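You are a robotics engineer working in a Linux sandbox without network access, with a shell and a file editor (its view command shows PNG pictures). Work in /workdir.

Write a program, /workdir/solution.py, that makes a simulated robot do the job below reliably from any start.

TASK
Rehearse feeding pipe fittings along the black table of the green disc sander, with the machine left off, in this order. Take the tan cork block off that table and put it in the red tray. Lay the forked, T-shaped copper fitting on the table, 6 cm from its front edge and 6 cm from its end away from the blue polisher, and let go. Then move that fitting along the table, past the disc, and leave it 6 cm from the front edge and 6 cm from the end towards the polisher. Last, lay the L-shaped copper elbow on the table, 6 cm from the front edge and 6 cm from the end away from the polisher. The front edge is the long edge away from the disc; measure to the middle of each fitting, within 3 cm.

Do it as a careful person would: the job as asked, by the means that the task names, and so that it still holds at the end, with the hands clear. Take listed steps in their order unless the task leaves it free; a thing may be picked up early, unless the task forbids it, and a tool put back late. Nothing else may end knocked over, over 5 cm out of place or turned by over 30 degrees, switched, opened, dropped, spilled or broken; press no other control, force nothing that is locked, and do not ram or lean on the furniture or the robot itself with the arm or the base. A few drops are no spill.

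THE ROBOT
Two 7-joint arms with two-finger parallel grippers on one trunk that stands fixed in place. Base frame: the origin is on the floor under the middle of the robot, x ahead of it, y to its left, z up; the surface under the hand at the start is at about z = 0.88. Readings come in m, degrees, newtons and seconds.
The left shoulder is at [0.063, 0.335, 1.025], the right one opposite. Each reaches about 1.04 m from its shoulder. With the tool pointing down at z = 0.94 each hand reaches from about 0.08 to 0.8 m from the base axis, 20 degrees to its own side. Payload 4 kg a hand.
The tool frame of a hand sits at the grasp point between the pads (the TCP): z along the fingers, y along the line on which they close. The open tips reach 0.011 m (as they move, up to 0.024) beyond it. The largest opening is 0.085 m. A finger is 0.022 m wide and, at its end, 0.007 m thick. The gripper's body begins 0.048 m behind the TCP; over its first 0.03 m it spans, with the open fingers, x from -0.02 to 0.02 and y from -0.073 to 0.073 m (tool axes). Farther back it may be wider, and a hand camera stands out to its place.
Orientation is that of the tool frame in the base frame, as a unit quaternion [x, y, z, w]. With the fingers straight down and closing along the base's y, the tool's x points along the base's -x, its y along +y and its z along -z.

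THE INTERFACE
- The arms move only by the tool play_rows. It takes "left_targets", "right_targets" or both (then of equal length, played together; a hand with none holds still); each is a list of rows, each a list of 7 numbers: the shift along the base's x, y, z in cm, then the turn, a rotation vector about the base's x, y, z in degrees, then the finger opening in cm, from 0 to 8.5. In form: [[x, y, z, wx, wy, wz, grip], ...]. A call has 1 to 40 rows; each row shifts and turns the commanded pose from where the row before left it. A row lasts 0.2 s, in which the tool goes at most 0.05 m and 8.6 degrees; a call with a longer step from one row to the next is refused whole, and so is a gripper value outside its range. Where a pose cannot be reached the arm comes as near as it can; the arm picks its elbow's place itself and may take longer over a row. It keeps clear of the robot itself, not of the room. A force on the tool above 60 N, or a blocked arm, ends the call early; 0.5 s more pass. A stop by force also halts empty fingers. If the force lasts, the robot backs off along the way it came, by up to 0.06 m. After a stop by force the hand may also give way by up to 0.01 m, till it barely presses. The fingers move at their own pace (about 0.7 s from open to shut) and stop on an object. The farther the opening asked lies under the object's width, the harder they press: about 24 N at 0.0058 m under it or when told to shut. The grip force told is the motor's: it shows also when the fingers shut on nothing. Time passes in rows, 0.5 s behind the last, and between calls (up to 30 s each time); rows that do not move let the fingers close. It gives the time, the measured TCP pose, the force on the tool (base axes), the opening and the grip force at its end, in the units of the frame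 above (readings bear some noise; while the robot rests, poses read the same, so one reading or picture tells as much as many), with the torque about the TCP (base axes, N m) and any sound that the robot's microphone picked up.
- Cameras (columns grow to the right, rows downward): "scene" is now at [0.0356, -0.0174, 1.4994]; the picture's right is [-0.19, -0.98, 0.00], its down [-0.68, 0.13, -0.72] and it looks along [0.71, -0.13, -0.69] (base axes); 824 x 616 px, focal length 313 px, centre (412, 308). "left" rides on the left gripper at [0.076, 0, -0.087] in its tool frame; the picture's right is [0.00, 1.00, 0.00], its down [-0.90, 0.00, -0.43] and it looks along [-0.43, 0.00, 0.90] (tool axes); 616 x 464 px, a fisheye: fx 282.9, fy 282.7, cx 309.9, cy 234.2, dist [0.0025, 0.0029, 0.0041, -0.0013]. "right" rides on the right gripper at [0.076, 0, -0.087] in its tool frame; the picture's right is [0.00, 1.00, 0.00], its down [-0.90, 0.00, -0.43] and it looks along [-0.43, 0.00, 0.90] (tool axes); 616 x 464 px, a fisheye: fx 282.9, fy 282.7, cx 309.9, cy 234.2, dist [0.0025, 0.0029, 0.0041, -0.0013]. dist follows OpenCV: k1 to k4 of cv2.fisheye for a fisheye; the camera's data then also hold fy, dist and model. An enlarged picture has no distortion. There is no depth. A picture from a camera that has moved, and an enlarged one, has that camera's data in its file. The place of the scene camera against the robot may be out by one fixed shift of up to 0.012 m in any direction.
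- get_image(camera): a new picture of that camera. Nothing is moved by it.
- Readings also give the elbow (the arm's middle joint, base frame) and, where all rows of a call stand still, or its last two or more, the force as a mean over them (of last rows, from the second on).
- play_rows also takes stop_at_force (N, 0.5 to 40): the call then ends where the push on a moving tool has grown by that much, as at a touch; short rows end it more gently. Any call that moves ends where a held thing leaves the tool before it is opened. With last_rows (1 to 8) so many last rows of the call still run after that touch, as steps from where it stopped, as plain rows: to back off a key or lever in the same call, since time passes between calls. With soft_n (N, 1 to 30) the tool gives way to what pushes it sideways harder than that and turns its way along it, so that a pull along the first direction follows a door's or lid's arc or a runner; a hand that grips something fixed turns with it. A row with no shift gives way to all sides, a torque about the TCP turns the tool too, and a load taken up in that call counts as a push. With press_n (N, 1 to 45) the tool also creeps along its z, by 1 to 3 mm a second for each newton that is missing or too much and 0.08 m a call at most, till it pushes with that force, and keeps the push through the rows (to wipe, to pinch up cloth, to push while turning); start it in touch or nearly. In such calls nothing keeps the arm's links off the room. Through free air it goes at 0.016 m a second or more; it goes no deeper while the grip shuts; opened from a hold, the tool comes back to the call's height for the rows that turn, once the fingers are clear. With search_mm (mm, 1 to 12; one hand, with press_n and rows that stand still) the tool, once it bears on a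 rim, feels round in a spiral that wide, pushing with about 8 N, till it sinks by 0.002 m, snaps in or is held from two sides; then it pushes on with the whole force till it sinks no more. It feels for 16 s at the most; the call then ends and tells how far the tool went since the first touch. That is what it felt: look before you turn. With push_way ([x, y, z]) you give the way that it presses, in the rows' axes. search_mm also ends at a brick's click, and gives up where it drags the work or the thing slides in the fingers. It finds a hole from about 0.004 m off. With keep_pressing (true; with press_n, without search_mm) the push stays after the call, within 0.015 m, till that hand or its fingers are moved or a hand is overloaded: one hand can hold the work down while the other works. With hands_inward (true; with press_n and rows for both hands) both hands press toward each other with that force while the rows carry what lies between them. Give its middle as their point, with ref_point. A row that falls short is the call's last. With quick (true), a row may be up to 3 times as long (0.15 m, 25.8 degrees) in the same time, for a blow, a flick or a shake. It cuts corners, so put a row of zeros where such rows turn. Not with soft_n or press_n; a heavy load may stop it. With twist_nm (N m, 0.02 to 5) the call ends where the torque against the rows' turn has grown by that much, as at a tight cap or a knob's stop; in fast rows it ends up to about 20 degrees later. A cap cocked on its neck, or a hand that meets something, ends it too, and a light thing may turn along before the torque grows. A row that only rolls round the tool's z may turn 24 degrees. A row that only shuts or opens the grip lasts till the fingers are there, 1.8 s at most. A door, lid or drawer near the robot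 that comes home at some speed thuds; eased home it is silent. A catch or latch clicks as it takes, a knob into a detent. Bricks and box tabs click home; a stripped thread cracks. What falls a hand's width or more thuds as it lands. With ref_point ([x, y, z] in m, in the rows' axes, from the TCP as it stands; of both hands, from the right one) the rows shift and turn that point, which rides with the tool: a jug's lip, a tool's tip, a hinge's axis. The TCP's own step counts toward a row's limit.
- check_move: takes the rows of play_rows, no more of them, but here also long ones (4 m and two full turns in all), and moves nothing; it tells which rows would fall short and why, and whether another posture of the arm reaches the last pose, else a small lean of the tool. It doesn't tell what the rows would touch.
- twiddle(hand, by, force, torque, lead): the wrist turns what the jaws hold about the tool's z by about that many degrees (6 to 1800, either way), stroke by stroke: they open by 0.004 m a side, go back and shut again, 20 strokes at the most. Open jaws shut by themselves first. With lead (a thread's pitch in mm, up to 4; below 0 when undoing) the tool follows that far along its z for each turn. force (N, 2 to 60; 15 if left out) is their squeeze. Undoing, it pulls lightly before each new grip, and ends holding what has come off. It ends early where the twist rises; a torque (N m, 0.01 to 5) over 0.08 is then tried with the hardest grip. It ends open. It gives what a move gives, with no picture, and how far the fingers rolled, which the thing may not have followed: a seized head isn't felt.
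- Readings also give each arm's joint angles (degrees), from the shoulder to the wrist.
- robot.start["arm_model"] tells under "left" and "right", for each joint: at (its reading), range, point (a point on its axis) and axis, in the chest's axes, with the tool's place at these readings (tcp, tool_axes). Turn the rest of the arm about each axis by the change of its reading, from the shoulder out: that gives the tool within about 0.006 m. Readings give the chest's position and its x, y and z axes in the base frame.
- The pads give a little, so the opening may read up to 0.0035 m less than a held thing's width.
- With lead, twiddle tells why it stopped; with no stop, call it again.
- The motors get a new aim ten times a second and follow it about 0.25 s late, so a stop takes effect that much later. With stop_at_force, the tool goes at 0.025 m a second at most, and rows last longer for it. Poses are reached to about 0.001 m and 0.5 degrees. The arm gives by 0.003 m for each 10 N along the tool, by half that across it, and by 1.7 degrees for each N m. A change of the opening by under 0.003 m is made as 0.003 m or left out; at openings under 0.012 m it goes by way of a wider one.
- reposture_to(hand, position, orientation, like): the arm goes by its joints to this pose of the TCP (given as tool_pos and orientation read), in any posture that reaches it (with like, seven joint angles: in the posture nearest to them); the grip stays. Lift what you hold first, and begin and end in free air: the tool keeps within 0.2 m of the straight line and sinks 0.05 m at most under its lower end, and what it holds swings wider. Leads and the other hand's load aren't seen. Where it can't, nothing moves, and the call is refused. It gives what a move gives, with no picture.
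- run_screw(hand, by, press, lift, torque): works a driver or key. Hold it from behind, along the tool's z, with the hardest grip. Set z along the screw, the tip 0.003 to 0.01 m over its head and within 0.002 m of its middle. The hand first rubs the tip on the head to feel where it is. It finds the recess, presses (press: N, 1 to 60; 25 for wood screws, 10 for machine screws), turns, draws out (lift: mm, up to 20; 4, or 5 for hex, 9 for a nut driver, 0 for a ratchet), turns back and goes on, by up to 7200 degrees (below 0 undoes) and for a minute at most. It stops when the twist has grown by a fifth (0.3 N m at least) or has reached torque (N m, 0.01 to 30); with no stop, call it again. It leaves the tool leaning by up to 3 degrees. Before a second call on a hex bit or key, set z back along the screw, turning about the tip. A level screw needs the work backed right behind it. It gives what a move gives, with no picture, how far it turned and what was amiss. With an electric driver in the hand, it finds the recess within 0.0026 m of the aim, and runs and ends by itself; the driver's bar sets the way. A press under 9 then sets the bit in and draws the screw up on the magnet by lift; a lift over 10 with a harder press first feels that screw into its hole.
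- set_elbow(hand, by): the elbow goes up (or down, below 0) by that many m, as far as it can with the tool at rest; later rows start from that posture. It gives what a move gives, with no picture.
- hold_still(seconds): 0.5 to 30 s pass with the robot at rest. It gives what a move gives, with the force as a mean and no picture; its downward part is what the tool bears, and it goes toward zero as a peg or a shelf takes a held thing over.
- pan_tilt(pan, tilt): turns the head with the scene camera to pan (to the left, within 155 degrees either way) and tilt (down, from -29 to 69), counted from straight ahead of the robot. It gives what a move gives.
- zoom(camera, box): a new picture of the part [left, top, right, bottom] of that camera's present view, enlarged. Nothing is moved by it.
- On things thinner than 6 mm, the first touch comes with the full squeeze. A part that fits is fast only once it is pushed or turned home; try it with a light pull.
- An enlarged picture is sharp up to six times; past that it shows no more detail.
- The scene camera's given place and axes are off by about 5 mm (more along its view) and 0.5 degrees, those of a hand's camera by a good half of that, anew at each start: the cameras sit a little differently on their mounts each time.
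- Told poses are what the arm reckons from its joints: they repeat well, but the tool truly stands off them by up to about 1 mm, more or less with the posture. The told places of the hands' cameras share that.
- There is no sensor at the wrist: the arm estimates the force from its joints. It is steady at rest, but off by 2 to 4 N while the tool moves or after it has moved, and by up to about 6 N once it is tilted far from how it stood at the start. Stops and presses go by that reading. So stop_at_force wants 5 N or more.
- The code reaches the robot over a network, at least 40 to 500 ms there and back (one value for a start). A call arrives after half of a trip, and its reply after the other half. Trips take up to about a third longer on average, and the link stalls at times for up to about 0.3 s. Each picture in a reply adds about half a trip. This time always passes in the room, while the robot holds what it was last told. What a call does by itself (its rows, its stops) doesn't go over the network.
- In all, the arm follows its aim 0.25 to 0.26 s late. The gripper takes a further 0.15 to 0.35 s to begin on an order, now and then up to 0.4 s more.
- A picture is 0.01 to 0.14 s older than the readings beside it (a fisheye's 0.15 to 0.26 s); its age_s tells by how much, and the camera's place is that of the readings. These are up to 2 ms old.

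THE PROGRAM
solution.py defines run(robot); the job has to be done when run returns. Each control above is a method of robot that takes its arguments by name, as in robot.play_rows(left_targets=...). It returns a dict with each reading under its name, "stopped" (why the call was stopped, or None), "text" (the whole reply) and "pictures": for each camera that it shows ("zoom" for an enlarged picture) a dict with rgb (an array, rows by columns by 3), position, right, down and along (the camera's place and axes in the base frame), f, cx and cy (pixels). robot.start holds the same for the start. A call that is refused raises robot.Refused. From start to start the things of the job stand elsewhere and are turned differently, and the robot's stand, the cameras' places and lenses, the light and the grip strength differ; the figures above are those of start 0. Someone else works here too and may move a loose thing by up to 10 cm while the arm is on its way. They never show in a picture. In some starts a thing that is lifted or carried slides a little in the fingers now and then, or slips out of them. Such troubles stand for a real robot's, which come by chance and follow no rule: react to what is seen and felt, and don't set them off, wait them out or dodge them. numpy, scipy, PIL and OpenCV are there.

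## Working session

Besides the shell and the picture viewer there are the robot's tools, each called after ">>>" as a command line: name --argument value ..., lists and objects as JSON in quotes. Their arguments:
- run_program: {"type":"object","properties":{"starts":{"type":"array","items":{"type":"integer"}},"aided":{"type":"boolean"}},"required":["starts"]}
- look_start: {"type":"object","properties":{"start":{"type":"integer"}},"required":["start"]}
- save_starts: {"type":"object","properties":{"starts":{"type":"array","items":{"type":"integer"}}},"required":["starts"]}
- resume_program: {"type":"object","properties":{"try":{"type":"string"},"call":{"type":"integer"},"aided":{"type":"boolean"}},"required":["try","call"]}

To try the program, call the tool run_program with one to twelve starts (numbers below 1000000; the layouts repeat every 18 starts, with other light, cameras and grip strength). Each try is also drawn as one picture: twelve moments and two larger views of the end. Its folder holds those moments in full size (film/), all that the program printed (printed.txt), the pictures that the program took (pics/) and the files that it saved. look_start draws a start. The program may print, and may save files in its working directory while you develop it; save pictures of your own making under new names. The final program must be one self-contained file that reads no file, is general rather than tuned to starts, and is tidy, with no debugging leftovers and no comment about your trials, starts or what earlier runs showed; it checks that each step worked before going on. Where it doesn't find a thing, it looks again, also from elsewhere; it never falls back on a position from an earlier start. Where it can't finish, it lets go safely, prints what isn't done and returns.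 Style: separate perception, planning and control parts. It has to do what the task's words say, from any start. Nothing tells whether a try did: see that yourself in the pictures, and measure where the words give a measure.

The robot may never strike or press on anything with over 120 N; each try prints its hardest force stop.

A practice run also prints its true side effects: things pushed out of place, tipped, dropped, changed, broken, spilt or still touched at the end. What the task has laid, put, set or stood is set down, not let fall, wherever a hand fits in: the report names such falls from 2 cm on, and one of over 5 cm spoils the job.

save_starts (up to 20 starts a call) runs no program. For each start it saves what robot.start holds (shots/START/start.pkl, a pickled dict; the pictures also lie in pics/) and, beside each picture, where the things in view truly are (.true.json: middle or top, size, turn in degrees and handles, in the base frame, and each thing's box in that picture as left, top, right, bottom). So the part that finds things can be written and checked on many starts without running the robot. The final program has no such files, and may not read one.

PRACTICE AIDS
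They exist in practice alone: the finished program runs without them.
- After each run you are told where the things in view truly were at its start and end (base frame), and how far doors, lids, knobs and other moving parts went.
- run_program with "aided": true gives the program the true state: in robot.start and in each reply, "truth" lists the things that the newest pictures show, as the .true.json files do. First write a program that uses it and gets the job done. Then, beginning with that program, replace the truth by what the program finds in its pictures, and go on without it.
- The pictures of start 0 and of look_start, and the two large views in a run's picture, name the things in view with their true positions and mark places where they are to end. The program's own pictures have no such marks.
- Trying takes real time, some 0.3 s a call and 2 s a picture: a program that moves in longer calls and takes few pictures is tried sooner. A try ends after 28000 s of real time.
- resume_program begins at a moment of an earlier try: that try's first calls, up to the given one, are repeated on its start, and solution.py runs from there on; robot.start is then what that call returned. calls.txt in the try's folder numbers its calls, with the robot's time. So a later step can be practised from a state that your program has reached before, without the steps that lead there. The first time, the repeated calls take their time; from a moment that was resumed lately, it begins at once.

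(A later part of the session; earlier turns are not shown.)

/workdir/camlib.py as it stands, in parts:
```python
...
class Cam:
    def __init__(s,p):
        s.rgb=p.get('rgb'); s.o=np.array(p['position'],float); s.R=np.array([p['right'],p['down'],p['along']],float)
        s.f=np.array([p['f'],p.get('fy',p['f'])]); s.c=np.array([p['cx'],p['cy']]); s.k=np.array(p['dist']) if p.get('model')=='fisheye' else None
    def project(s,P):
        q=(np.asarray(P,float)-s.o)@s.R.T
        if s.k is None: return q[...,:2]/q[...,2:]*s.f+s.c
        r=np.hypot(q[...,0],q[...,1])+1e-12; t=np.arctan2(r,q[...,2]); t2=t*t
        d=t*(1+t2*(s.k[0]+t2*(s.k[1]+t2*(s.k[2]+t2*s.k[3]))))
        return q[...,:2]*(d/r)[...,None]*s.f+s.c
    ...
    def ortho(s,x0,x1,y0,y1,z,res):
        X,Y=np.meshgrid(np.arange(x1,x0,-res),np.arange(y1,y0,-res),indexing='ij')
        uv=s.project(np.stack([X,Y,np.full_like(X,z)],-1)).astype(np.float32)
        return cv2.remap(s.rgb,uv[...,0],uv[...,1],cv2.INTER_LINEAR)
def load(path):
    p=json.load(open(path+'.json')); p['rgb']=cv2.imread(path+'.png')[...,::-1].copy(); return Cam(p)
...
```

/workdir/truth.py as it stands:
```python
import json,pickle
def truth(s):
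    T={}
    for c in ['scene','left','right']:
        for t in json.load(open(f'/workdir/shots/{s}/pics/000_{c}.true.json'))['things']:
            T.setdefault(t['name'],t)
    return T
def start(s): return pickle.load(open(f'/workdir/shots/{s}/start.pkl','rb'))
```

View /tmp/a.png

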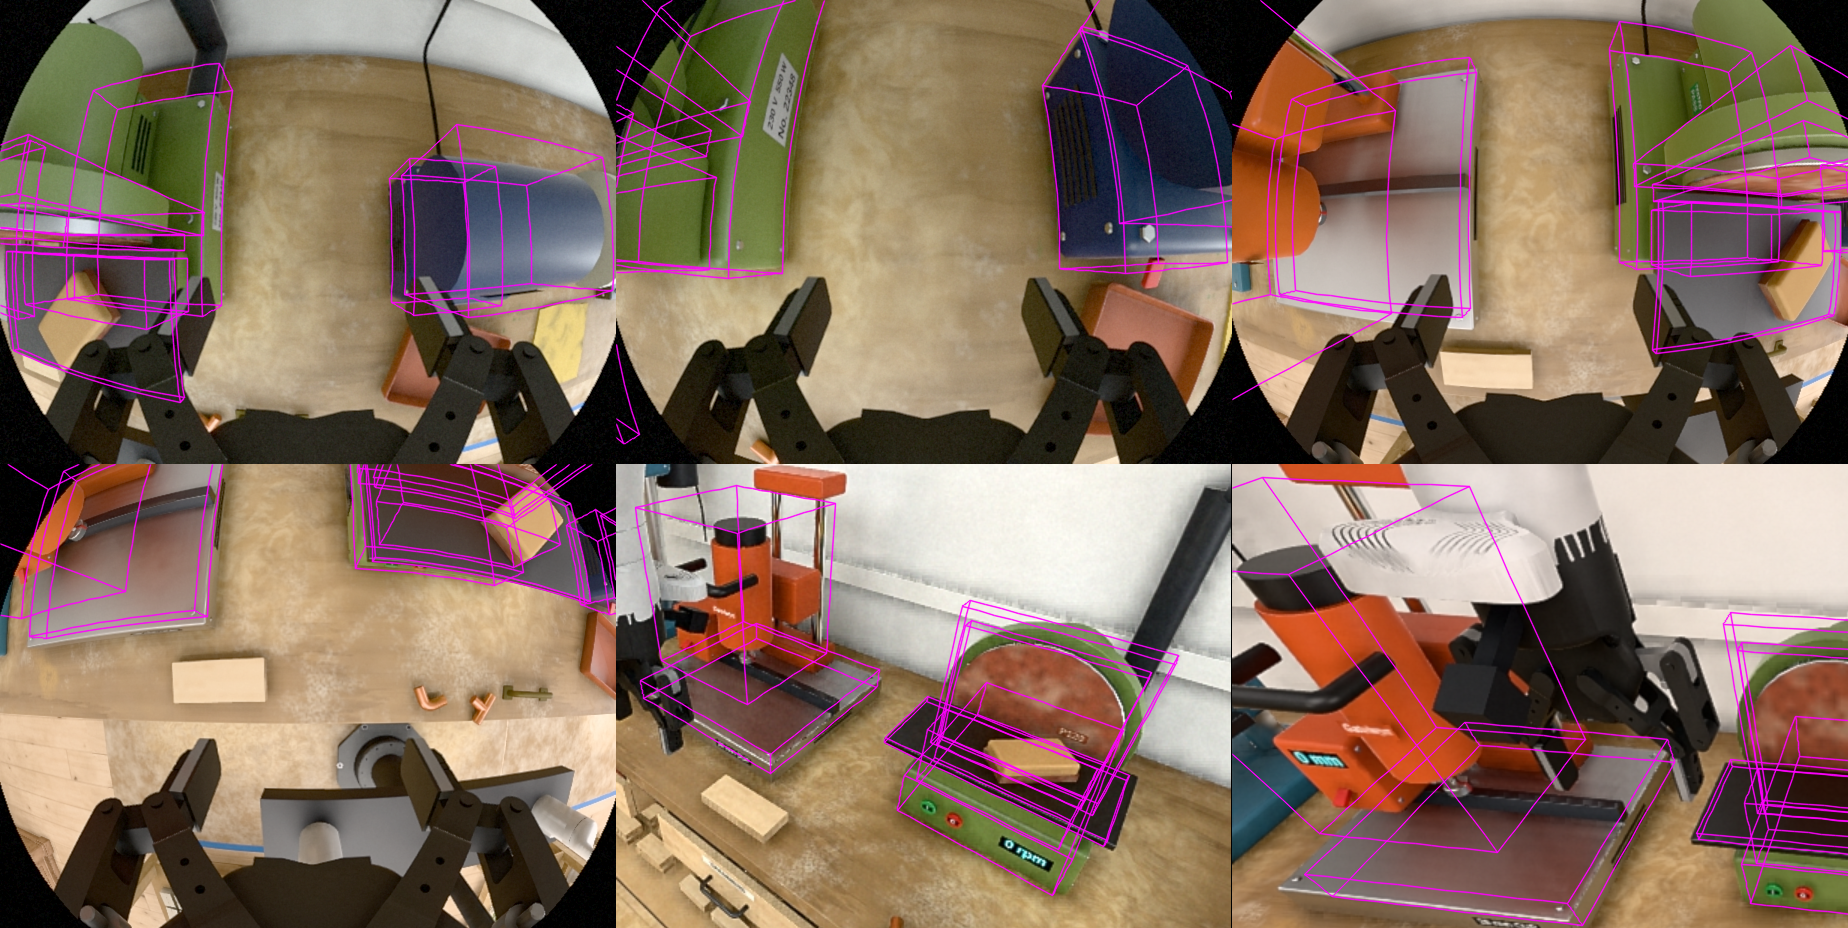

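>>> save_starts --starts '[18,19,20,21,22,23,24,25,26,27,28,29,30,31,32,33,34,35]'

```text
shots/18: start.pkl, pics/000_scene.true.json, pics/000_right.true.json, pics/000_left.true.json
shots/19: start.pkl, pics/000_scene.true.json, pics/000_right.true.json, pics/000_left.true.json
shots/20: start.pkl, pics/000_scene.true.json, pics/000_right.true.json, pics/000_left.true.json
shots/21: start.pkl, pics/000_scene.true.json, pics/000_right.true.json, pics/000_left.true.json
shots/22: start.pkl, pics/000_scene.true.json, pics/000_right.true.json, pics/000_left.true.json
shots/23: start.pkl, pics/000_scene.true.json, pics/000_right.true.json, pics/000_left.true.json
shots/24: start.pkl, pics/000_scene.true.json, pics/000_right.true.json, pics/000_left.true.json
shots/25: start.pkl, pics/000_scene.true.json, pics/000_right.true.json, pics/000_left.true.json
shots/26: start.pkl, pics/000_scene.true.json, pics/000_right.true.json, pics/000_left.true.json
shots/27: start.pkl, pics/000_scene.true.json, pics/000_right.true.json, pics/000_left.true.json
shots/28: start.pkl, pics/000_scene.true.json, pics/000_right.true.json, pics/000_left.true.json
shots/29: start.pkl, pics/000_scene.true.json, pics/000_right.true.json, pics/000_left.true.json
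shots/30: start.pkl, pics/000_scene.true.json, pics/000_right.true.json, pics/000_left.true.json
shots/31: start.pkl, pics/000_scene.true.json, pics/000_right.true.json, pics/000_left.true.json
shots/32: start.pkl, pics/000_scene.true.json, pics/000_right.true.json, pics/000_left.true.json
shots/33: start.pkl, pics/000_scene.true.json, pics/000_right.true.json, pics/000_left.true.json
shots/34: start.pkl, pics/000_scene.true.json, pics/000_right.true.json, pics/000_left.true.json
shots/35: start.pkl, pics/000_scene.true.json, pics/000_right.true.json, pics/000_left.true.json
```

```bash
cd /workdir; cat > col.py <<'E'
from camlib import *
from truth import *
np.set_printoptions(precision=2,suppress=True,linewidth=200)
def pts(t,loc,z):
    a=np.radians(t['yaw']);c=t.get('centre',t.get('top'));loc=np.array(loc)
    return np.c_[c[0]+loc[:,0]*np.cos(a)-loc[:,1]*np.sin(a),c[1]+loc[:,0]*np.sin(a)+loc[:,1]*np.cos(a),np.full(len(loc),z)]
def grid(a,b,c,d,n=9): return [(x,y) for x in np.linspace(a,b,n) for y in np.linspace(c,d,n)]
def feat(c,P):
    uv=c.project(P).round().astype(int); ok=(uv>=0).all(1)&(uv[:,0]<c.rgb.shape[1])&(uv[:,1]<c.rgb.shape[0])
    if ok.sum()<5: return np.full(3,np.nan)
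    v=np.log(c.rgb[uv[ok,1],uv[ok,0]]+4.)
    return np.median(np.c_[v[:,0]-v[:,1],v[:,2]-v[:,1],v[:,1]],0)
rows={}
for s in range(36):
    T=truth(s); d=start(s); tb=T['sander table']['top']
    for cn in ('scene','left','right'):
        c=Cam(d['pictures'][cn])
        b=feat(c,np.array([(tb[0]+x,tb[1]+y,.88) for x,y in grid(-.23,-.1,-.3,.25,25)]))
        r={'bench':b}
        if cn!='scene':
            r['tee']=feat(c,pts(T['copper tee'],grid(-.024,.024,-.016,-.005),.889))-b
            r['pull']=feat(c,pts(T['dull salvaged pull'],grid(-.04,.04,-.002,.002),.914))-b
        if cn!='right':
            r['block']=feat(c,pts(T['cork sanding block'],grid(-.03,.03,-.012,.012),1.108))-b
            r['table']=feat(c,pts(T['sander table'],grid(-.13,.13,-.05,.05),1.08))-b
            r['offcut']=feat(c,np.array([(tb[0]-.182+x,tb[1]+.343+y,.902) for x,y in grid(-.02,.02,-.05,.05)]))-b
        if cn!='left': r['tray']=feat(c,pts(T['red knob tray'],grid(-.07,.07,-.05,.05),.89))-b
        if cn=='scene':
            r['green']=feat(c,np.array([(tb[0],tb[1]+y,z) for y,z in grid(-.1,.1,.89,.94)]))-b
            r['blue']=feat(c,np.array([(tb[0],tb[1]+y,z) for y,z in grid(-.52,-.42,.89,.96)]))-b
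            r['disc']=feat(c,np.array([(tb[0]+.082,tb[1]+y,z) for y,z in grid(-.06,.06,1.12,1.17)]))-b
        for k,v in r.items(): rows.setdefault((k,cn=='scene'),[]).append(v)
for k,v in sorted(rows.items()):
    v=np.array(v); print(k,'min',np.nanmin(v,0),'p10',np.nanpercentile(v,10,0),'med',np.nanmedian(v,0),'p90',np.nanpercentile(v,90,0),'max',np.nanmax(v,0))
for s in (0,18,1,19): print(s,[ (t.get('centre',t.get('top')),t.get('yaw')) for t in list(truth(s).values())[:4]], start(s)['left_tool_pos'],start(s)['head pan, tilt'])
E
python3 col.py
```

```text
('bench', False) min [ 0.05 -0.47  4.55] p10 [ 0.17 -0.39  4.66] med [ 0.21 -0.35  4.83] p90 [ 0.26 -0.31  4.93] max [ 0.32 -0.25  5.14]
('bench', True) min [ 0.1  -0.47  4.66] p10 [ 0.17 -0.4   4.7 ] med [ 0.22 -0.38  4.81] p90 [ 0.25 -0.3   4.9 ] max [ 0.28 -0.29  4.96]
('block', False) min [-0.19 -0.2  -1.24] p10 [-0.03 -0.17 -0.01] med [ 0.06 -0.14  0.07] p90 [0.07 0.04 0.15] max [0.09 0.27 0.27]
('block', True) min [ 0.04 -0.18 -0.76] p10 [ 0.04 -0.16  0.01] med [ 0.06 -0.13  0.08] p90 [ 0.08 -0.1   0.17] max [ 0.26 -0.07  0.25]
('blue', True) min [-0.47  0.79 -1.25] p10 [-0.45  0.82 -1.18] med [-0.38  0.86 -1.08] p90 [-0.15  0.95 -0.93] max [ 0.08  1.   -0.81]
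('disc', True) min [ 0.18 -0.02 -0.59] p10 [ 0.27 -0.   -0.48] med [ 0.31  0.02 -0.42] p90 [ 0.33  0.06 -0.35] max [ 0.35  0.08 -0.23]
('green', True) min [-0.4  -0.5  -0.22] p10 [-0.38 -0.44 -0.18] med [-0.36 -0.39 -0.13] p90 [-0.35 -0.36 -0.05] max [-0.35 -0.33  0.04]
('offcut', False) min [-0.17  0.08  0.42] p10 [-0.1   0.09  0.45] med [-0.06  0.11  0.48] p90 [-0.06  0.14  0.57] max [-0.05  0.24  0.69]
('offcut', True) min [-0.11  0.09  0.42] p10 [-0.09  0.1   0.45] med [-0.07  0.12  0.49] p90 [-0.06  0.15  0.58] max [-0.05  0.19  0.62]
('pull', False) min [-0.07 -1.1  -0.85] p10 [-0.05 -0.84 -0.74] med [-0.03 -0.57 -0.57] p90 [ 0.01 -0.24 -0.34] max [ 0.07 -0.06 -0.23]
('table', False) min [-0.1  -0.17 -1.63] p10 [ 0.04 -0.07 -1.5 ] med [ 0.06  0.04 -1.37] p90 [ 0.2   0.15 -1.13] max [ 0.24  0.25 -0.74]
('table', True) min [ 0.02 -0.15 -1.74] p10 [ 0.05 -0.11 -1.5 ] med [ 0.1   0.01 -1.38] p90 [ 0.2   0.18 -1.21] max [ 0.38  0.24 -1.08]
('tee', False) min [ 0.08 -1.01 -0.69] p10 [ 0.2 -0.6 -0.5] med [ 0.33 -0.35 -0.31] p90 [ 0.39 -0.02 -0.04] max [0.46 0.05 0.12]
('tray', False) min [ 0.51 -0.35 -0.77] p10 [ 0.51 -0.32 -0.72] med [ 0.54 -0.21 -0.64] p90 [ 0.58 -0.11 -0.57] max [ 0.59 -0.06 -0.39]
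('tray', True) min [ 0.51 -0.4  -0.75] p10 [ 0.54 -0.35 -0.73] med [ 0.56 -0.26 -0.66] p90 [ 0.6  -0.18 -0.58] max [ 0.61 -0.14 -0.46]
0 [([0.611, 0.119, 1.094], 132.0), ([0.497, -0.351, 0.897], -109.0), ([0.388, 0.061, 0.889], -34.0), ([0.61, 0.15, 1.08], -90.0)] [0.3373, 0.1667, 1.2641] [-10.7, 44.0]
18 [([0.611, 0.119, 1.094], 132.0), ([0.497, -0.351, 0.897], -109.0), ([0.388, 0.061, 0.889], -34.0), ([0.61, 0.15, 1.08], -90.0)] [0.3441, 0.1517, 1.2641] [-3.7, 52.8]
1 [([0.625, 0.15, 1.094], 114.0), ([0.494, -0.308, 0.897], 117.0), ([0.441, 0.154, 0.889], 51.0), ([0.61, 0.1, 1.08], -90.0)] [0.3127, 0.2087, 1.2639] [-16.1, 48.6]
19 [([0.625, 0.15, 1.094], 114.0), ([0.494, -0.308, 0.897], 117.0), ([0.441, 0.154, 0.889], 51.0), ([0.61, 0.1, 1.08], -90.0)] [0.3329, 0.1746, 1.2638] [-4.0, 52.1]
```

```bash
cd /workdir; cat > meas.py <<'E'
from camlib import *
from truth import *
P='runs/003_start0/pics/'
V=[]
for c,t in [(load('runs/002_start0/pics/015_left'),(.61,.15)),(load(P+'038_left'),(.61,.15)),(load(P+'008_right'),(.61,.15)),(load(P+'035_left'),(.61,.15))]:
    im=c.ortho(t[0]-.1,t[0]+.1,t[1]-.18,t[1]+.18,1.08,.0005)[:400,:720].copy()
    im=(255*(im/255)**.6).astype(np.uint8)
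    cv2.rectangle(im,(70,60),(650,340),(255,0,255),1); V.append(im)
cv2.imwrite('/tmp/a.png',np.vstack([np.hstack(V[:2]),np.hstack(V[2:])])[...,::-1])
E
python3 meas.py
```

```text
(no output)
```

View /tmp/a.png

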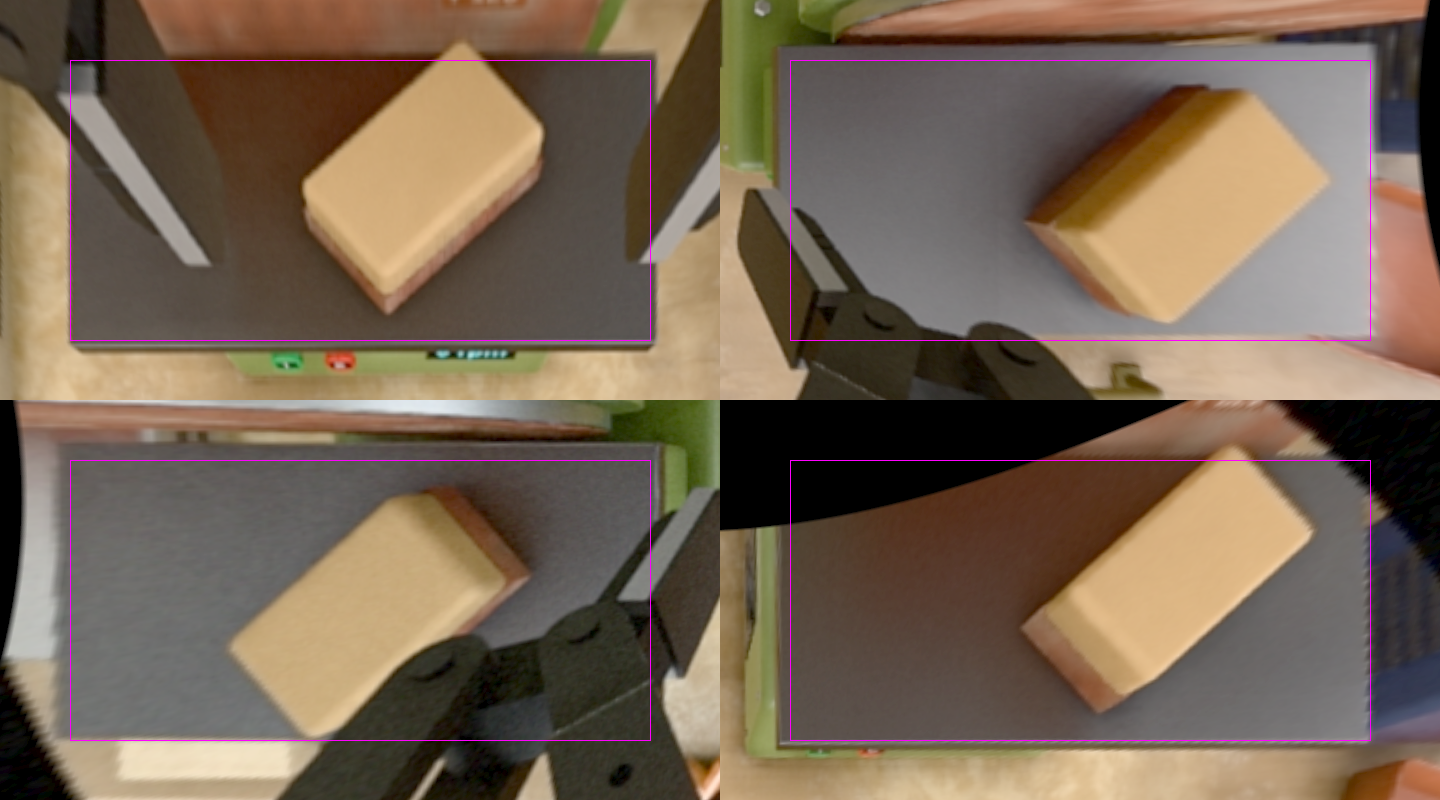

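```bash
mkdir -p /workdir/src && cd /workdir/src && cat > a_things.py <<'E'
"""Rehearse feeding pipe fittings along the table of the disc sander.

Parts, in this order: the things of the job, perception, planning, control, the job.
Lengths are in metres and angles in radians, in the base frame unless said otherwise.
"""
from dataclasses import dataclass, replace
from itertools import product

import cv2
import numpy as np
from scipy.spatial import cKDTree
from scipy.spatial.transform import Rotation

DEG = np.pi / 180
SIDES = ("left", "right")


class Trouble(Exception):
    """A step went wrong in a way that a new look and a new try may mend."""


def wrap(angle, period=2 * np.pi):
    return (angle + period / 2) % period - period / 2


def turned(points, angle):
    """Points (2D or 3D) turned about the vertical."""
    out = np.array(points, float)
    x, y = out[..., 0].copy(), out[..., 1].copy()
    out[..., 0] = x * np.cos(angle) - y * np.sin(angle)
    out[..., 1] = x * np.sin(angle) + y * np.cos(angle)
    return out


def ramp(value, zero, one):
    return np.clip((value - zero) / (one - zero), 0, 1)


# ======================================================================================
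# The things of the job
# ======================================================================================

BENCH_HEIGHT = 0.88
TABLE_OVER_BENCH = 0.20
TABLE_DEPTH, TABLE_LENGTH = 0.147, 0.29
BENCH_FRONT = -0.255        # the bench's front edge, from the middle of the sander's table
EDGE_DISTANCE = 0.06        # of a laid fitting from the table's front edge and from its end
PIPE_RADIUS = 0.00875
TRAY_FLOOR = 0.003


@dataclass(frozen=True)
class Place:
    """Where a thing lies: its middle, the height of what bears it, and its turn."""
    x: float
    y: float
    z: float
    yaw: float

    @property
    def point(self):
        return np.array([self.x, self.y, self.z])

    def to_base(self, points):
        return turned(points, self.yaw) + self.point

    def to_local(self, points):
        return turned(np.asarray(points) - self.point, -self.yaw)

    def distance(self, other):
        return float(np.linalg.norm(self.point - other.point))


@dataclass(frozen=True)
class Hold:
    """A way to pinch a thing, in its own frame; the jaws close across the heading."""
    x: float
    y: float
    heading: float
    width: float
    tip_gap: float
    cost: float = 0.0


@dataclass(frozen=True, eq=False)
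class Shape:
    name: str
    paint: str          # the colour that marks it in a picture
    size: tuple
    period: float       # it looks the same after this turn
    slices: tuple       # level outlines (n x 3) that together make up the painted body
    holds: tuple = ()

    @property
    def radius(self):
        return np.hypot(*self.size[:2]) / 2


def level(outline, height):
    return np.c_[outline, np.full(len(outline), height)]


def slab(length, width, bottom, top):
    outline = np.array([[1, 1], [-1, 1], [-1, -1], [1, -1]]) * [length / 2, width / 2]
    return tuple(level(outline, height) for height in np.linspace(bottom, top, 10))


def pipe(line):
    """The slices of a pipe that lies along a centre line."""
    line = np.array(line)
    normals = turned(np.gradient(line, axis=0), np.pi / 2)
    normals /= np.linalg.norm(normals, axis=1, keepdims=True)
    slices = []
    for angle in np.linspace(-75, 75, 7) * DEG:
        side = normals * PIPE_RADIUS * np.cos(angle)
        outline = np.vstack([line + side, (line - side)[::-1]])
        slices.append(level(outline, PIPE_RADIUS * (1 + np.sin(angle))))
    return tuple(slices)


def elbow_line(corner=0.0135, leg=0.036, bend=0.0145):
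    arc = [(corner - bend + bend * np.cos(a), -corner + bend + bend * np.sin(a))
           for a in np.linspace(-90, 0, 9) * DEG]
    return [(corner - leg, -corner), *arc, (corner, leg - corner)]


TABLE = Shape("sander's table", "black", (TABLE_DEPTH, TABLE_LENGTH, 0.0), np.pi,
              slab(TABLE_DEPTH, TABLE_LENGTH, -0.009, 0.0))
TRAY = Shape("red tray", "red", (0.2, 0.15, 0.035), np.pi, slab(0.198, 0.148, 0.003, 0.035))
BLOCK = Shape("cork block", "cork", (0.1, 0.058, 0.028), np.pi, slab(0.095, 0.054, 0.013, 0.027),
              tuple(Hold(x, 0.0, 0.0, 0.058, 0.007, 1500 * x * x)
                    for x in np.linspace(-0.03, 0.03, 7)))
TEE = Shape("copper tee", "copper", (0.056, 0.039, 0.018), 2 * np.pi,
            pipe([(-0.028, -0.0105), (0.028, -0.0105)]) + pipe([(0, -0.0105), (0, 0.0195)]),
            (Hold(0.0, 0.0, 0.0, 0.039, 0.0025), Hold(0.0, -0.0095, np.pi / 2, 0.056, 0.0025, 0.3)))
ELBOW = Shape("copper elbow", "copper", (0.045, 0.045, 0.018), 2 * np.pi, pipe(elbow_line()),
              (Hold(-0.0135, -0.0135, 0.0, 0.0175, 0.0025),
               Hold(0.0135, 0.0135, np.pi / 2, 0.0175, 0.0025)))


def finger_tip(width):
    """How far the finger tips reach beyond the TCP at this opening."""
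    return np.sqrt(0.0575 ** 2 - (width / 2 - 0.0055) ** 2) - 0.033


E
cat > b_perception.py <<'E'
# ======================================================================================
# Perception
# ======================================================================================

BENCH_COLOUR = np.array([150.0, 122.0, 86.0])     # pictures are balanced to this bench colour


def paint_share(paint, colours):
    """How surely (0 to 1) each balanced colour is the named paint."""
    red, green, blue = np.moveaxis(colours, -1, 0)
    redness = red - 1.78 * green + 0.78 * blue
    yellowness = green - blue
    if paint == "copper":
        return ramp(redness, 12, 26) * ramp(red, 75, 105)
    if paint == "red":
        return ramp(redness, 22, 38)
    if paint == "cork":
        return ramp(yellowness, 20, 32) * ramp(redness, 26, 16) * ramp(redness, -32, -20)
    if paint == "black":
        return ramp(red, 115, 85) * ramp(yellowness, 32, 20) * ramp(blue - red, 28, 16)
    if paint == "green":
        return ramp(green - red, 2, 12) * ramp(yellowness, 15, 30)
    if paint == "blue":
        return ramp(blue - red, 10, 22)
    if paint == "not bench":
        return np.maximum.reduce([ramp(red, 104, 90), ramp(green, 172, 186), ramp(redness, 14, 26)])
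    raise ValueError(paint)


class View:
    """A picture with its camera: tells the colour that a point in the room is seen in."""

    def __init__(self, picture, shift=(0, 0, 0), gain=(1, 1, 1)):
        self.colours = (picture["rgb"] * np.asarray(gain)).astype(np.float32)
        self.origin = np.asarray(picture["position"]) + shift
        self.axes = np.array([picture["right"], picture["down"], picture["along"]])
        self.focal = np.array([picture["f"], picture.get("fy", picture["f"])])
        self.centre = np.array([picture["cx"], picture["cy"]])
        self.fisheye = picture["dist"] if picture.get("model") == "fisheye" else None
        self.clear = np.ones(self.colours.shape[:2], np.uint8)
        if self.fisheye is not None:
            rows, columns = np.indices(self.clear.shape)
            self.clear[np.hypot(columns - self.centre[0], rows - self.centre[1]) > 1.04 * self.focal[0]] = 0

    def project(self, points):
        local = (np.asarray(points) - self.origin) @ self.axes.T
        if self.fisheye is None:
            return local[..., :2] / np.maximum(local[..., 2:], 1e-3) * self.focal + self.centre
        off_axis = np.hypot(local[..., 0], local[..., 1]) + 1e-9
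        angle = np.minimum(np.arctan2(off_axis, local[..., 2]), 1.5)
        radius = angle * np.polyval([*self.fisheye[::-1], 1.0], angle ** 2)
        return local[..., :2] * (radius / off_axis)[..., None] * self.focal + self.centre

    def hide(self, points, margin=3):
        """Leave out the part of the picture that the body round these points covers."""
        hull = cv2.convexHull(np.clip(self.project(points), -3000, 3000).astype(np.int32))
        cv2.fillPoly(self.clear, [hull], 0)
        cv2.polylines(self.clear, [hull], True, 0, 2 * margin)

    def hide_fingers(self, tcp, axes, width):
        tip, inner = finger_tip(width), width / 2
        boxes = [((-0.02, 0.02), (-0.07, 0.07), (-0.09, -0.046))]
        for side in (1, -1):
            boxes.append(((-0.011, 0.011), (side * inner, side * (inner + 0.009)), (tip - 0.045, tip)))
            boxes.append(((-0.02, 0.02), (side * inner, side * (inner + 0.032)), (-0.07, tip - 0.038)))
        for box in boxes:
            points = np.array(list(product(*(np.linspace(*span, 4) for span in box))))
            self.hide(points @ axes.T + tcp)

    def sample(self, points):
        """Colours at a 2D array of points, and whether each of them is in plain view."""
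        pixels = self.project(points).astype(np.float32)
        return (cv2.remap(self.colours, pixels, None, cv2.INTER_LINEAR),
                cv2.remap(self.clear, pixels, None, cv2.INTER_NEAREST) > 0)

    def cast(self, points, height):
        """Where the lines of sight through these points meet a level plane."""
        rays = points - self.origin
        return self.origin + rays * ((height - self.origin[2]) / rays[..., 2:])


def level_grid(x, y, z, half, step):
    """Points on a level plane round (x, y); rows go along x and columns along y."""
    xs, ys = (np.arange(-n, n + 1) * step for n in np.ceil(np.asarray(half) / step).astype(int))
    return np.stack(np.meshgrid(x + xs, y + ys, [z], indexing="ij"), -1)[:, :, 0]


def colour_gain(view, points):
    """The factors that balance a camera, from points of which most lie on the bare bench."""
    colours, clear = view.sample(points)
    return BENCH_COLOUR / np.median(colours[clear], axis=0)


def silhouette(view, shape, place, grid):
    """Which points of a level grid the thing covers, as this camera sees it."""
    step = grid[1, 0, 0] - grid[0, 0, 0]
    mask = np.zeros(grid.shape[:2], np.uint8)
    for outline in shape.slices:
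        cells = (view.cast(place.to_base(outline), grid[0, 0, 2]) - grid[0, 0])[:, 1::-1] / step
        cv2.fillPoly(mask, [np.round(cells * 16).astype(np.int32)], 1, shift=4)
    return mask


def match(view, shape, around, half, yaws, step, allowed, counted):
    """Slide the thing's silhouette over the picture; gives the best place and its score.

    The score is 1 where all of the silhouette has the thing's paint and a band round it has none.
    allowed(points) tells where its middle may lie, counted(points) which parts of the picture count.
    """
    height = around.z + np.mean([outline[0, 2] for outline in shape.slices])
    band = max(2, round(min(0.25 * shape.radius, 0.02) / step))
    extent = shape.radius + shape.size[2] + band * step
    patch = level_grid(around.x, around.y, height, (extent, extent), step)
    margin = len(patch) // 2
    area = level_grid(around.x, around.y, height, np.add(half, margin * step), step)
    colours, clear = view.sample(area)
    evidence = ((2 * paint_share(shape.paint, colours) - 1) * (clear & counted(area))).astype(np.float32)
    middles = area[margin:-margin, margin:-margin]
    barred = ~allowed(middles)
    brush = cv2.getStructuringElement(cv2.MORPH_ELLIPSE, (2 * band + 1, 2 * band + 1))
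    best = (around, -1.0)
    for yaw in yaws:
        inside = silhouette(view, shape, replace(around, yaw=yaw), patch)
        ring = cv2.dilate(inside, brush) - inside
        template = (inside / inside.sum() - ring / ring.sum()).astype(np.float32) / 2
        scores = cv2.matchTemplate(evidence, template, cv2.TM_CCORR)
        scores[barred] = -1
        cell = np.unravel_index(scores.argmax(), scores.shape)
        if scores[cell] > best[1]:
            best = (Place(*middles[cell][:2], around.z, yaw), float(scores[cell]))
    return best


def everywhere(points):
    return np.ones(points.shape[:-1], bool)


def find(view, shape, around, half, allowed=everywhere, counted=everywhere):
    """Search for the thing within half (x, y) of a place, from coarse to fine."""
    step, turn = shape.radius / 16, 10 * DEG
    place, score = match(view, shape, around, half, np.arange(0, shape.period, turn), step, allowed, counted)
    for finer in (2.5, 2.5):
        yaws = place.yaw + np.linspace(-turn, turn, 9)
        place, score = match(view, shape, place, (2 * step, 2 * step), yaws, step / finer, allowed, counted)
        step, turn = step / finer, turn / 4
    return place, score


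E
cat > /workdir/t_perc.py <<'E'
import sys,time
exec(open('/workdir/src/a_things.py').read()+open('/workdir/src/b_perception.py').read())
from truth import *
def tplace(t,z): c=t.get('centre',t.get('top')); return Place(c[0],c[1],z,t['yaw']*DEG)
for s in range(0,36):
    d=start(s);T=truth(s);tb=T['sander table']['top']; out=[]
    for cn in ('scene','left'):
        v=View(d['pictures'][cn]); g=colour_gain(v,level_grid(tb[0]-.17,tb[1],.88,(.07,.3),.01)); v=View(d['pictures'][cn],gain=g)
        if cn!='scene': v.hide_fingers(np.array(d[cn+'_tool_pos']),Rotation.from_quat(d[cn+'_orientation']).as_matrix(),.085)
        for sh,n,z,ar,half in ((TABLE,'sander table',1.08,(.55,.1),(.25,.4)),(TRAY,'red knob tray',.88,(.45,-.2),(.15,.4)),(TEE,'copper tee',.88,(tb[0]-.16,tb[1]),(.09,.35)),(ELBOW,'copper elbow',.88,(tb[0]-.16,tb[1]),(.09,.35))):
            if cn=='left' and sh in (TABLE,TRAY): continue
            t0=time.time();p,sc=find(v,sh,Place(*ar,z,0),half);t=tplace(T[n],z)
            out.append('%s %4.0f %4.0f %4.0f %.2f'%(n[-5:],1e3*(p.x-t.x),1e3*(p.y-t.y),wrap(p.yaw-t.yaw-(np.pi/2 if sh is TABLE else 0),sh.period)/DEG,sc))
    print(s,' | '.join(out))
E
cd /workdir; time python3 t_perc.py
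```

```text
0 table  -13    1   -1 0.45 |  tray  -18    6   -1 0.90 | r tee  -15    5    0 0.70 | elbow  -11    3    0 0.69 | r tee   -0   -1    0 0.84 | elbow    2   -2    0 0.78
1 table    1   14    1 0.55 |  tray    1   14    0 0.91 | r tee  -26  105  -21 0.54 | elbow    0    9   -1 0.83 | r tee   -1    4   -0 0.69 | elbow    3   -0   -2 0.84
2 table    8    7   -1 0.51 |  tray   -1   10   -1 0.96 | r tee    2   12   -0 0.84 | elbow    1   10    2 0.72 | r tee   -1    0    0 0.59 | elbow  -87 -106   28 0.48
3 table   -5   -1    0 0.67 |  tray   -7   -1    1 0.92 | r tee   -8   -1    0 0.70 | elbow   -4   -0    0 0.89 | r tee   -6    2   -3 0.66 | elbow   -1    1   -1 0.87
4 table   -3   -4    0 0.65 |  tray   -7    1   -0 0.90 | r tee   -5   -1   -1 0.66 | elbow   -1    1   -1 0.89 | r tee   -1   -1    1 0.67 | elbow    0    2    0 0.91
5 table    1    6    1 0.51 |  tray   -1    3    0 0.93 | r tee   -1    3   -3 0.78 | elbow   -4    6    1 0.81 | r tee   -8   -3   -3 0.65 | elbow  -10    0    2 0.85
6 table   -1   -5    1 0.46 |  tray    1   -6    0 0.91 | r tee   -0   -5   -1 0.74 | elbow   -3   -6    2 0.84 | r tee   -0   -4   -1 0.78 | elbow    5   -2   -0 0.86
7 table   11   -3    1 0.60 |  tray   10    4   -2 0.87 | r tee   11    1    3 0.73 | elbow   12    1    0 0.70 | r tee   -2   -3   -1 0.76 | elbow   -2    0   -2 0.73
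8 table   11    5    1 0.69 |  tray    9    7   -0 0.90 | r tee    7    8    2 0.70 | elbow   10    3   -1 0.66 | r tee   -3   -2    0 0.79 | elbow    1   -2    2 0.83
9 table  -86  360  -19 0.55 |  tray   -3    7   -1 0.93 | r tee   -2    1    0 0.62 | elbow    5    2    2 0.85 | r tee   -1   -3    1 0.79 | elbow    2   -0    2 0.79
10 table    5   -5   -1 0.63 |  tray    5    2   -1 0.94 | r tee    7   -1   -1 0.69 | elbow    7   -0   -2 0.80 | r tee   -0   -1    0 0.72 | elbow    1    2   -2 0.85
11 table   -3    4    0 0.68 |  tray   -4    7   -1 0.92 | r tee   -6    4    0 0.69 | elbow  -10    5    1 0.67 | r tee   -3    0   -1 0.87 | elbow   -6   -0    2 0.66
12 table  -75  369  -10 0.55 |  tray    8    1   -0 0.96 | r tee    6    1    2 0.79 | elbow    9    5    1 0.71 | r tee   -4    2    1 0.81 | elbow   -2    5    3 0.60
13 table   11   -5   -1 0.62 |  tray    6   -3   -2 0.94 | r tee  -37  158   29 0.52 | elbow    8   -5   -3 0.75 | r tee  -45  146  122 0.56 | elbow   -3   -5   -4 0.81
14 table   -0    9    0 0.61 |  tray   -5   10   -0 0.93 | r tee  -92  282   -5 0.53 | elbow   -8   11    0 0.73 | r tee   -1   -1   -1 0.68 | elbow   -4   -1   -2 0.77
15 table   -1   -7    0 0.58 |  tray   -9   -8   -1 0.88 | r tee   -8   -7   -1 0.74 | elbow   -5  -12   -2 0.80 | r tee   -3   -2   -3 0.68 | elbow   -1   -4   -2 0.73
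16 table    1    0    1 0.64 |  tray   -0    5    0 0.90 | r tee   -1    2    2 0.70 | elbow   -2    7    1 0.68 | r tee   -3   -2    1 0.83 | elbow   -6    3   -3 0.72
17 table    6   -2   -1 0.65 |  tray    3    1   -2 0.92 | r tee    3   -1    2 0.61 | elbow    6   -5   -1 0.85 | r tee   -3   -1    1 0.68 | elbow   -1   -3   -1 0.84
18 table  -21   -2    0 0.53 |  tray  -25   15   -0 0.88 | r tee  -17    4   -0 0.84 | elbow  -14    1    0 0.74 | r tee   -2    0    0 0.86 | elbow    1    0    0 0.78
19 table  -90  365  -15 0.57 |  tray  -10  -10   -0 0.90 | r tee  -12   -4    2 0.65 | elbow   -7   -5   -2 0.88 | r tee   -3    1   -1 0.70 | elbow    1   -2   -2 0.82
20 table   -6    0    0 0.54 |  tray   -5    1   -1 0.92 | r tee   -6    0    0 0.81 | elbow   -9   -5    0 0.70 | r tee   -3   -1    1 0.76 | elbow   -5   -5    1 0.76
21 table  -17   -5    0 0.67 |  tray  -18   -1   -1 0.93 | r tee    2  206  110 0.56 | elbow  -12   -6    0 0.86 | r tee   -4   -1   -1 0.71 | elbow   -0   -1   -0 0.86
22 table    4    1    0 0.62 |  tray   -1    8    0 0.90 | r tee   -0    5   -1 0.73 | elbow    3    7   -1 0.89 | r tee   -3   -4   -1 0.73 | elbow   -0   -2    0 0.90
23 table    2    2    1 0.52 |  tray   -4   -4   -0 0.95 | r tee   -5    1    0 0.79 | elbow   -8    4    2 0.83 | r tee   -3    2   -0 0.73 | elbow   -5    5    1 0.86
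24 table   -2   -5    0 0.45 |  tray   -7    4    2 0.89 | r tee   -6    1   -1 0.64 | elbow   -2   -1   -1 0.77 | r tee   -3    3    0 0.76 | elbow    2    4   -0 0.86
25 table    2   10   -1 0.63 |  tray   -5   18   -2 0.86 | r tee   -0   15    2 0.68 | elbow    3   16    2 0.66 | r tee   -2   -7   -2 0.73 | elbow   -1    0    0 0.67
26 table    3    1    1 0.70 |  tray    8   -1   -0 0.88 | r tee    5    0    5 0.69 | elbow   61 -307    0 0.53 | r tee    4   -2   -2 0.77 | elbow    6   -1    2 0.79
27 table    1    2    0 0.47 |  tray    2    1    0 0.95 | r tee   -4  184 -103 0.52 | elbow    3   -0   -1 0.78 | r tee   -3   -1    0 0.66 | elbow   -0    2    1 0.79
28 table   -4  -13   -1 0.62 |  tray   -6   -3   -1 0.92 | r tee   -5   -9   -5 0.64 | elbow   -2   -7   -2 0.78 | r tee    0   -3   -1 0.71 | elbow   -2    3    2 0.83
29 table   -1   -2    1 0.63 |  tray   -4   -1    0 0.92 | r tee   -6   -3    1 0.69 | elbow  -10   -3    0 0.58 | r tee   -5   -4    1 0.89 | elbow  -77  141 -106 0.64
30 table    1   -1    0 0.66 |  tray   -3   -1   -1 0.95 | r tee   -2   -1   -1 0.82 | elbow    0    1   -0 0.74 | r tee   -4    2   -0 0.81 | elbow  -86   31   76 0.60
31 table  -10   10    1 0.72 |  tray   -7   12   -0 0.91 | r tee  -52  154  127 0.53 | elbow  -11    2   -3 0.75 | r tee  -46  146  123 0.55 | elbow   -5   -5   -2 0.81
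32 table   -6   -5    0 0.62 |  tray   -8   -5   -1 0.93 | r tee   -9   -2    2 0.57 | elbow  -11   -2   -0 0.75 | r tee   -2    3    7 0.69 | elbow   -5    2    1 0.79
33 table    3    2    0 0.61 |  tray    1    3   -2 0.91 | r tee    0    1   -1 0.79 | elbow    0   -4   -4 0.75 | r tee   -2   -2   -3 0.78 | elbow    0   -5   -2 0.75
34 table   -6    1    1 0.61 |  tray   -5    5    0 0.93 | r tee   -6    3   -0 0.81 | elbow   -6    8    3 0.80 | r tee   -3   -0   -1 0.83 | elbow   -5    4    0 0.76
35 table   -8   -9    0 0.70 |  tray   -9   -6    0 0.92 | r tee  -20  110  179 0.54 | elbow   -8  -17    1 0.86 | r tee   -7   -3    1 0.66 | elbow   -4   -6   -2 0.85
real	0m31.726s
user	0m28.373s
sys	0m0.522s
```

```bash
cd /workdir; cat > t_mask.py <<'E'
exec(open('/workdir/src/a_things.py').read()+open('/workdir/src/b_perception.py').read())
from truth import *
rows=[]
for s,cn,n in ((1,'scene','tee'),(13,'scene','tee'),(13,'left','tee'),(14,'scene','tee'),(2,'left','elbow'),(29,'left','elbow'),(30,'left','elbow'),(26,'scene','elbow'),(35,'scene','tee')):
    d=start(s);T=truth(s);tb=T['sander table']['top']
    v=View(d['pictures'][cn]); g=colour_gain(v,level_grid(tb[0]-.17,tb[1],.88,(.07,.3),.01)); v=View(d['pictures'][cn],gain=g)
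    c=T['copper '+n]['centre']
    col,_=v.sample(level_grid(c[0],c[1],.889,(.045,.045),.0005))
    red=col[...,0]-1.78*col[...,1]+.78*col[...,2]
    rows.append(np.vstack([np.clip(col,0,255),np.repeat(np.clip(red*3+100,0,255)[...,None],3,2),np.repeat(255*paint_share('copper',col)[...,None],3,2)]))
    print(s,col[90,50:130:6].round().astype(int).tolist())
cv2.imwrite('/tmp/a.png',np.hstack(rows).astype(np.uint8)[...,::-1])
E
python3 t_mask.py
```

```text
1 [[118, 92, 58], [121, 89, 53], [104, 68, 30], [87, 46, 5], [101, 53, 6], [126, 67, 20], [148, 78, 30], [208, 129, 80], [202, 119, 70], [197, 116, 71], [172, 99, 56], [156, 89, 45], [118, 59, 16], [112, 61, 19]]
13 [[152, 91, 37], [203, 123, 69], [215, 127, 72], [110, 43, 1], [90, 46, 7], [99, 48, 5], [114, 57, 8], [140, 77, 30], [182, 113, 69], [218, 157, 112], [232, 168, 124], [167, 112, 67], [115, 80, 38], [129, 104, 68]]
13 [[134, 79, 32], [143, 80, 30], [162, 94, 44], [187, 118, 68], [188, 118, 72], [164, 99, 52], [145, 85, 35], [129, 72, 24], [109, 58, 11], [100, 56, 8], [98, 59, 13], [89, 55, 13], [94, 67, 31], [96, 75, 42]]
14 [[142, 116, 80], [134, 110, 74], [124, 102, 64], [126, 94, 60], [135, 92, 55], [102, 50, 9], [102, 48, 5], [126, 68, 25], [148, 91, 47], [126, 69, 25], [115, 61, 14], [110, 61, 15], [99, 55, 11], [103, 65, 23]]
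2 [[130, 98, 60], [122, 92, 53], [108, 76, 40], [107, 72, 35], [106, 70, 34], [98, 60, 26], [98, 55, 22], [127, 75, 39], [154, 97, 55], [125, 70, 23], [162, 98, 50], [183, 114, 68], [147, 90, 49], [133, 96, 61]]
29 [[109, 55, 12], [142, 79, 35], [176, 104, 59], [189, 120, 77], [193, 129, 92], [167, 105, 68], [175, 108, 68], [191, 118, 75], [185, 114, 70], [154, 88, 41], [131, 71, 23], [138, 80, 30], [145, 90, 40], [125, 76, 28]]
30 [[138, 109, 76], [140, 91, 52], [139, 79, 34], [105, 49, 6], [141, 85, 42], [184, 121, 76], [123, 71, 29], [83, 50, 12], [80, 57, 23], [84, 63, 29], [90, 70, 35], [101, 79, 44], [108, 87, 51], [115, 92, 57]]
26 [[118, 82, 48], [115, 79, 43], [120, 85, 49], [107, 73, 38], [102, 69, 36], [101, 65, 30], [109, 69, 29], [114, 67, 22], [106, 56, 6], [118, 63, 14], [139, 78, 31], [144, 82, 39], [113, 64, 25], [130, 100, 70]]
35 [[135, 85, 42], [123, 73, 31], [118, 70, 27], [115, 68, 23], [108, 61, 16], [94, 46, 1], [88, 40, 0], [136, 71, 27], [232, 155, 115], [116, 54, 16], [143, 107, 73], [143, 117, 85], [151, 130, 94], [156, 132, 98]]
```

View /tmp/a.png

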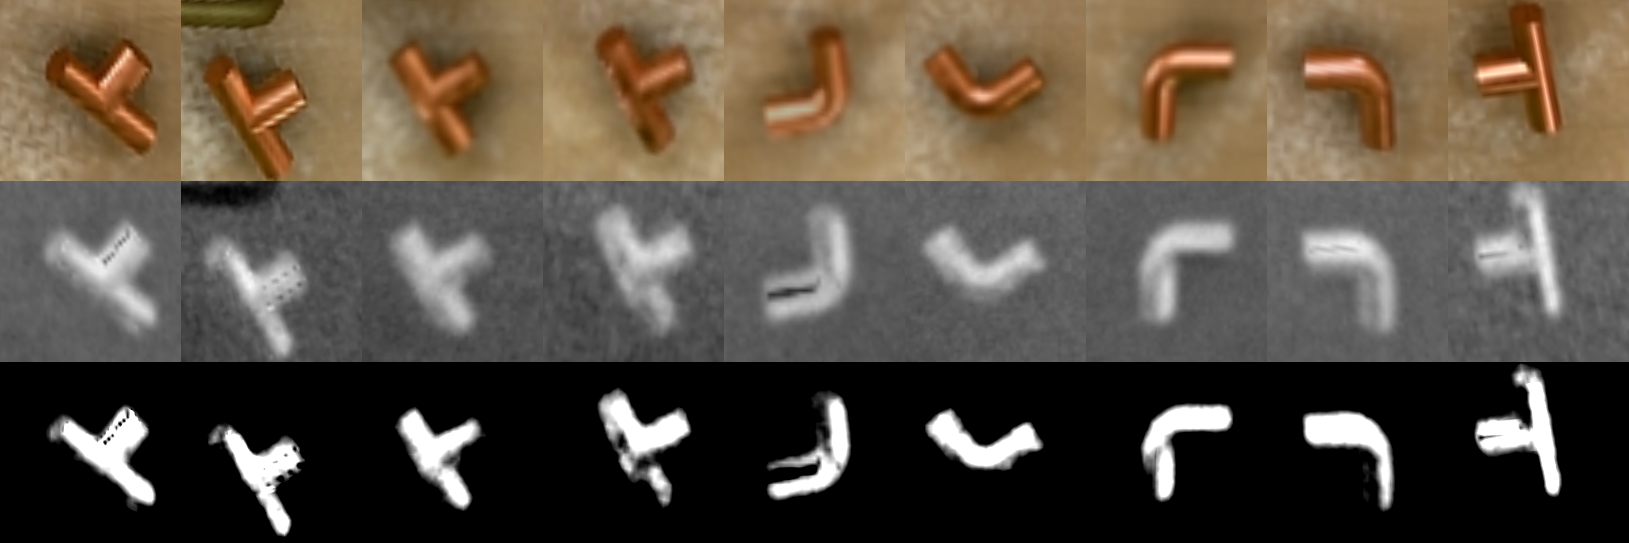

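```bash
cd /workdir/src && python3 - <<'E'
s=open('b_perception.py').read()
s=s.replace('''        return ramp(redness, 12, 26) * ramp(red, 75, 105)
''','''        lit, shaded = ramp(redness, 14, 26), ramp(red - 1.23 * green, 22, 34)
        return np.maximum(lit, shaded) * ramp(red, 70, 90)
''')
s=s.replace('''    evidence = ((2 * paint_share(shape.paint, colours) - 1) * (clear & counted(area))).astype(np.float32)
''','''    share = cv2.morphologyEx(paint_share(shape.paint, colours), cv2.MORPH_CLOSE, disc(GLINT / 2 / step))
    evidence = ((2 * share - 1) * (clear & counted(area))).astype(np.float32)
''')
s=s.replace('''    brush = cv2.getStructuringElement(cv2.MORPH_ELLIPSE, (2 * band + 1, 2 * band + 1))
''','')
s=s.replace("cv2.dilate(inside, brush)","cv2.dilate(inside, disc(band))")
s=s.replace('''def colour_gain(''','''def disc(radius):
    size = 2 * int(round(radius)) + 1
    return cv2.getStructuringElement(cv2.MORPH_ELLIPSE, (size, size))


def colour_gain(''')
s=s.replace('''this bench colour
''','''this bench colour
GLINT = 0.007                                     # gaps in a paint up to this wide are glints
''')
open('b_perception.py','w').write(s)
E
cd /workdir; python3 - <<'E'
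import sys,time
exec(open('/workdir/src/a_things.py').read()+open('/workdir/src/b_perception.py').read())
from truth import *
def tplace(t,z): c=t.get('centre',t.get('top')); return Place(c[0],c[1],z,t['yaw']*DEG)
R={}
for s in range(0,36):
    d=start(s);T=truth(s);tb=T['sander table']['top']; out=[]
    for cn in ('scene','left'):
        v=View(d['pictures'][cn]); g=colour_gain(v,level_grid(tb[0]-.17,tb[1],.88,(.07,.3),.01)); v=View(d['pictures'][cn],gain=g)
        if cn!='scene': v.hide_fingers(np.array(d[cn+'_tool_pos']),Rotation.from_quat(d[cn+'_orientation']).as_matrix(),.085)
        for n,own,other in (('copper tee',TEE,ELBOW),('copper elbow',ELBOW,TEE)):
            t=tplace(T[n],.88); p,sc=find(v,own,t,(.03,.03)); _,s2=find(v,other,t,(.03,.03))
            R.setdefault((cn,n),[]).append([sc,s2,sc-s2,*(t.to_local(p.point)[:2]*1e3),wrap(p.yaw-t.yaw)/DEG])
np.set_printoptions(precision=2,suppress=True)
for k,v in R.items(): print(k,'min',np.min(v,0),'mean',np.mean(v,0),'max',np.max(v,0))
E
```

```text
('scene', 'copper tee') min [  0.73   0.56   0.13 -16.62  -8.46  -1.63] mean [ 0.86  0.62  0.24 -1.97  0.97  0.1 ] max [ 0.94  0.67  0.3  11.83 12.91  2.5 ]
('scene', 'copper elbow') min [  0.81   0.54   0.22 -12.27  -8.75  -2.63] mean [ 0.9   0.58  0.32 -1.42  2.87 -0.15] max [ 0.94  0.61  0.37 12.63 19.08  1.88]
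('left', 'copper tee') min [ 0.69  0.54  0.16 -6.26 -6.57 -3.  ] mean [0.86 0.61 0.25 0.13 0.18 0.17] max [0.93 0.67 0.31 6.76 4.42 2.75]
('left', 'copper elbow') min [  0.75   0.5    0.23 -10.29  -2.26  -2.12] mean [ 0.89  0.56  0.33 -3.16  1.45  0.15] max [0.93 0.61 0.39 1.51 7.99 2.5 ]
```

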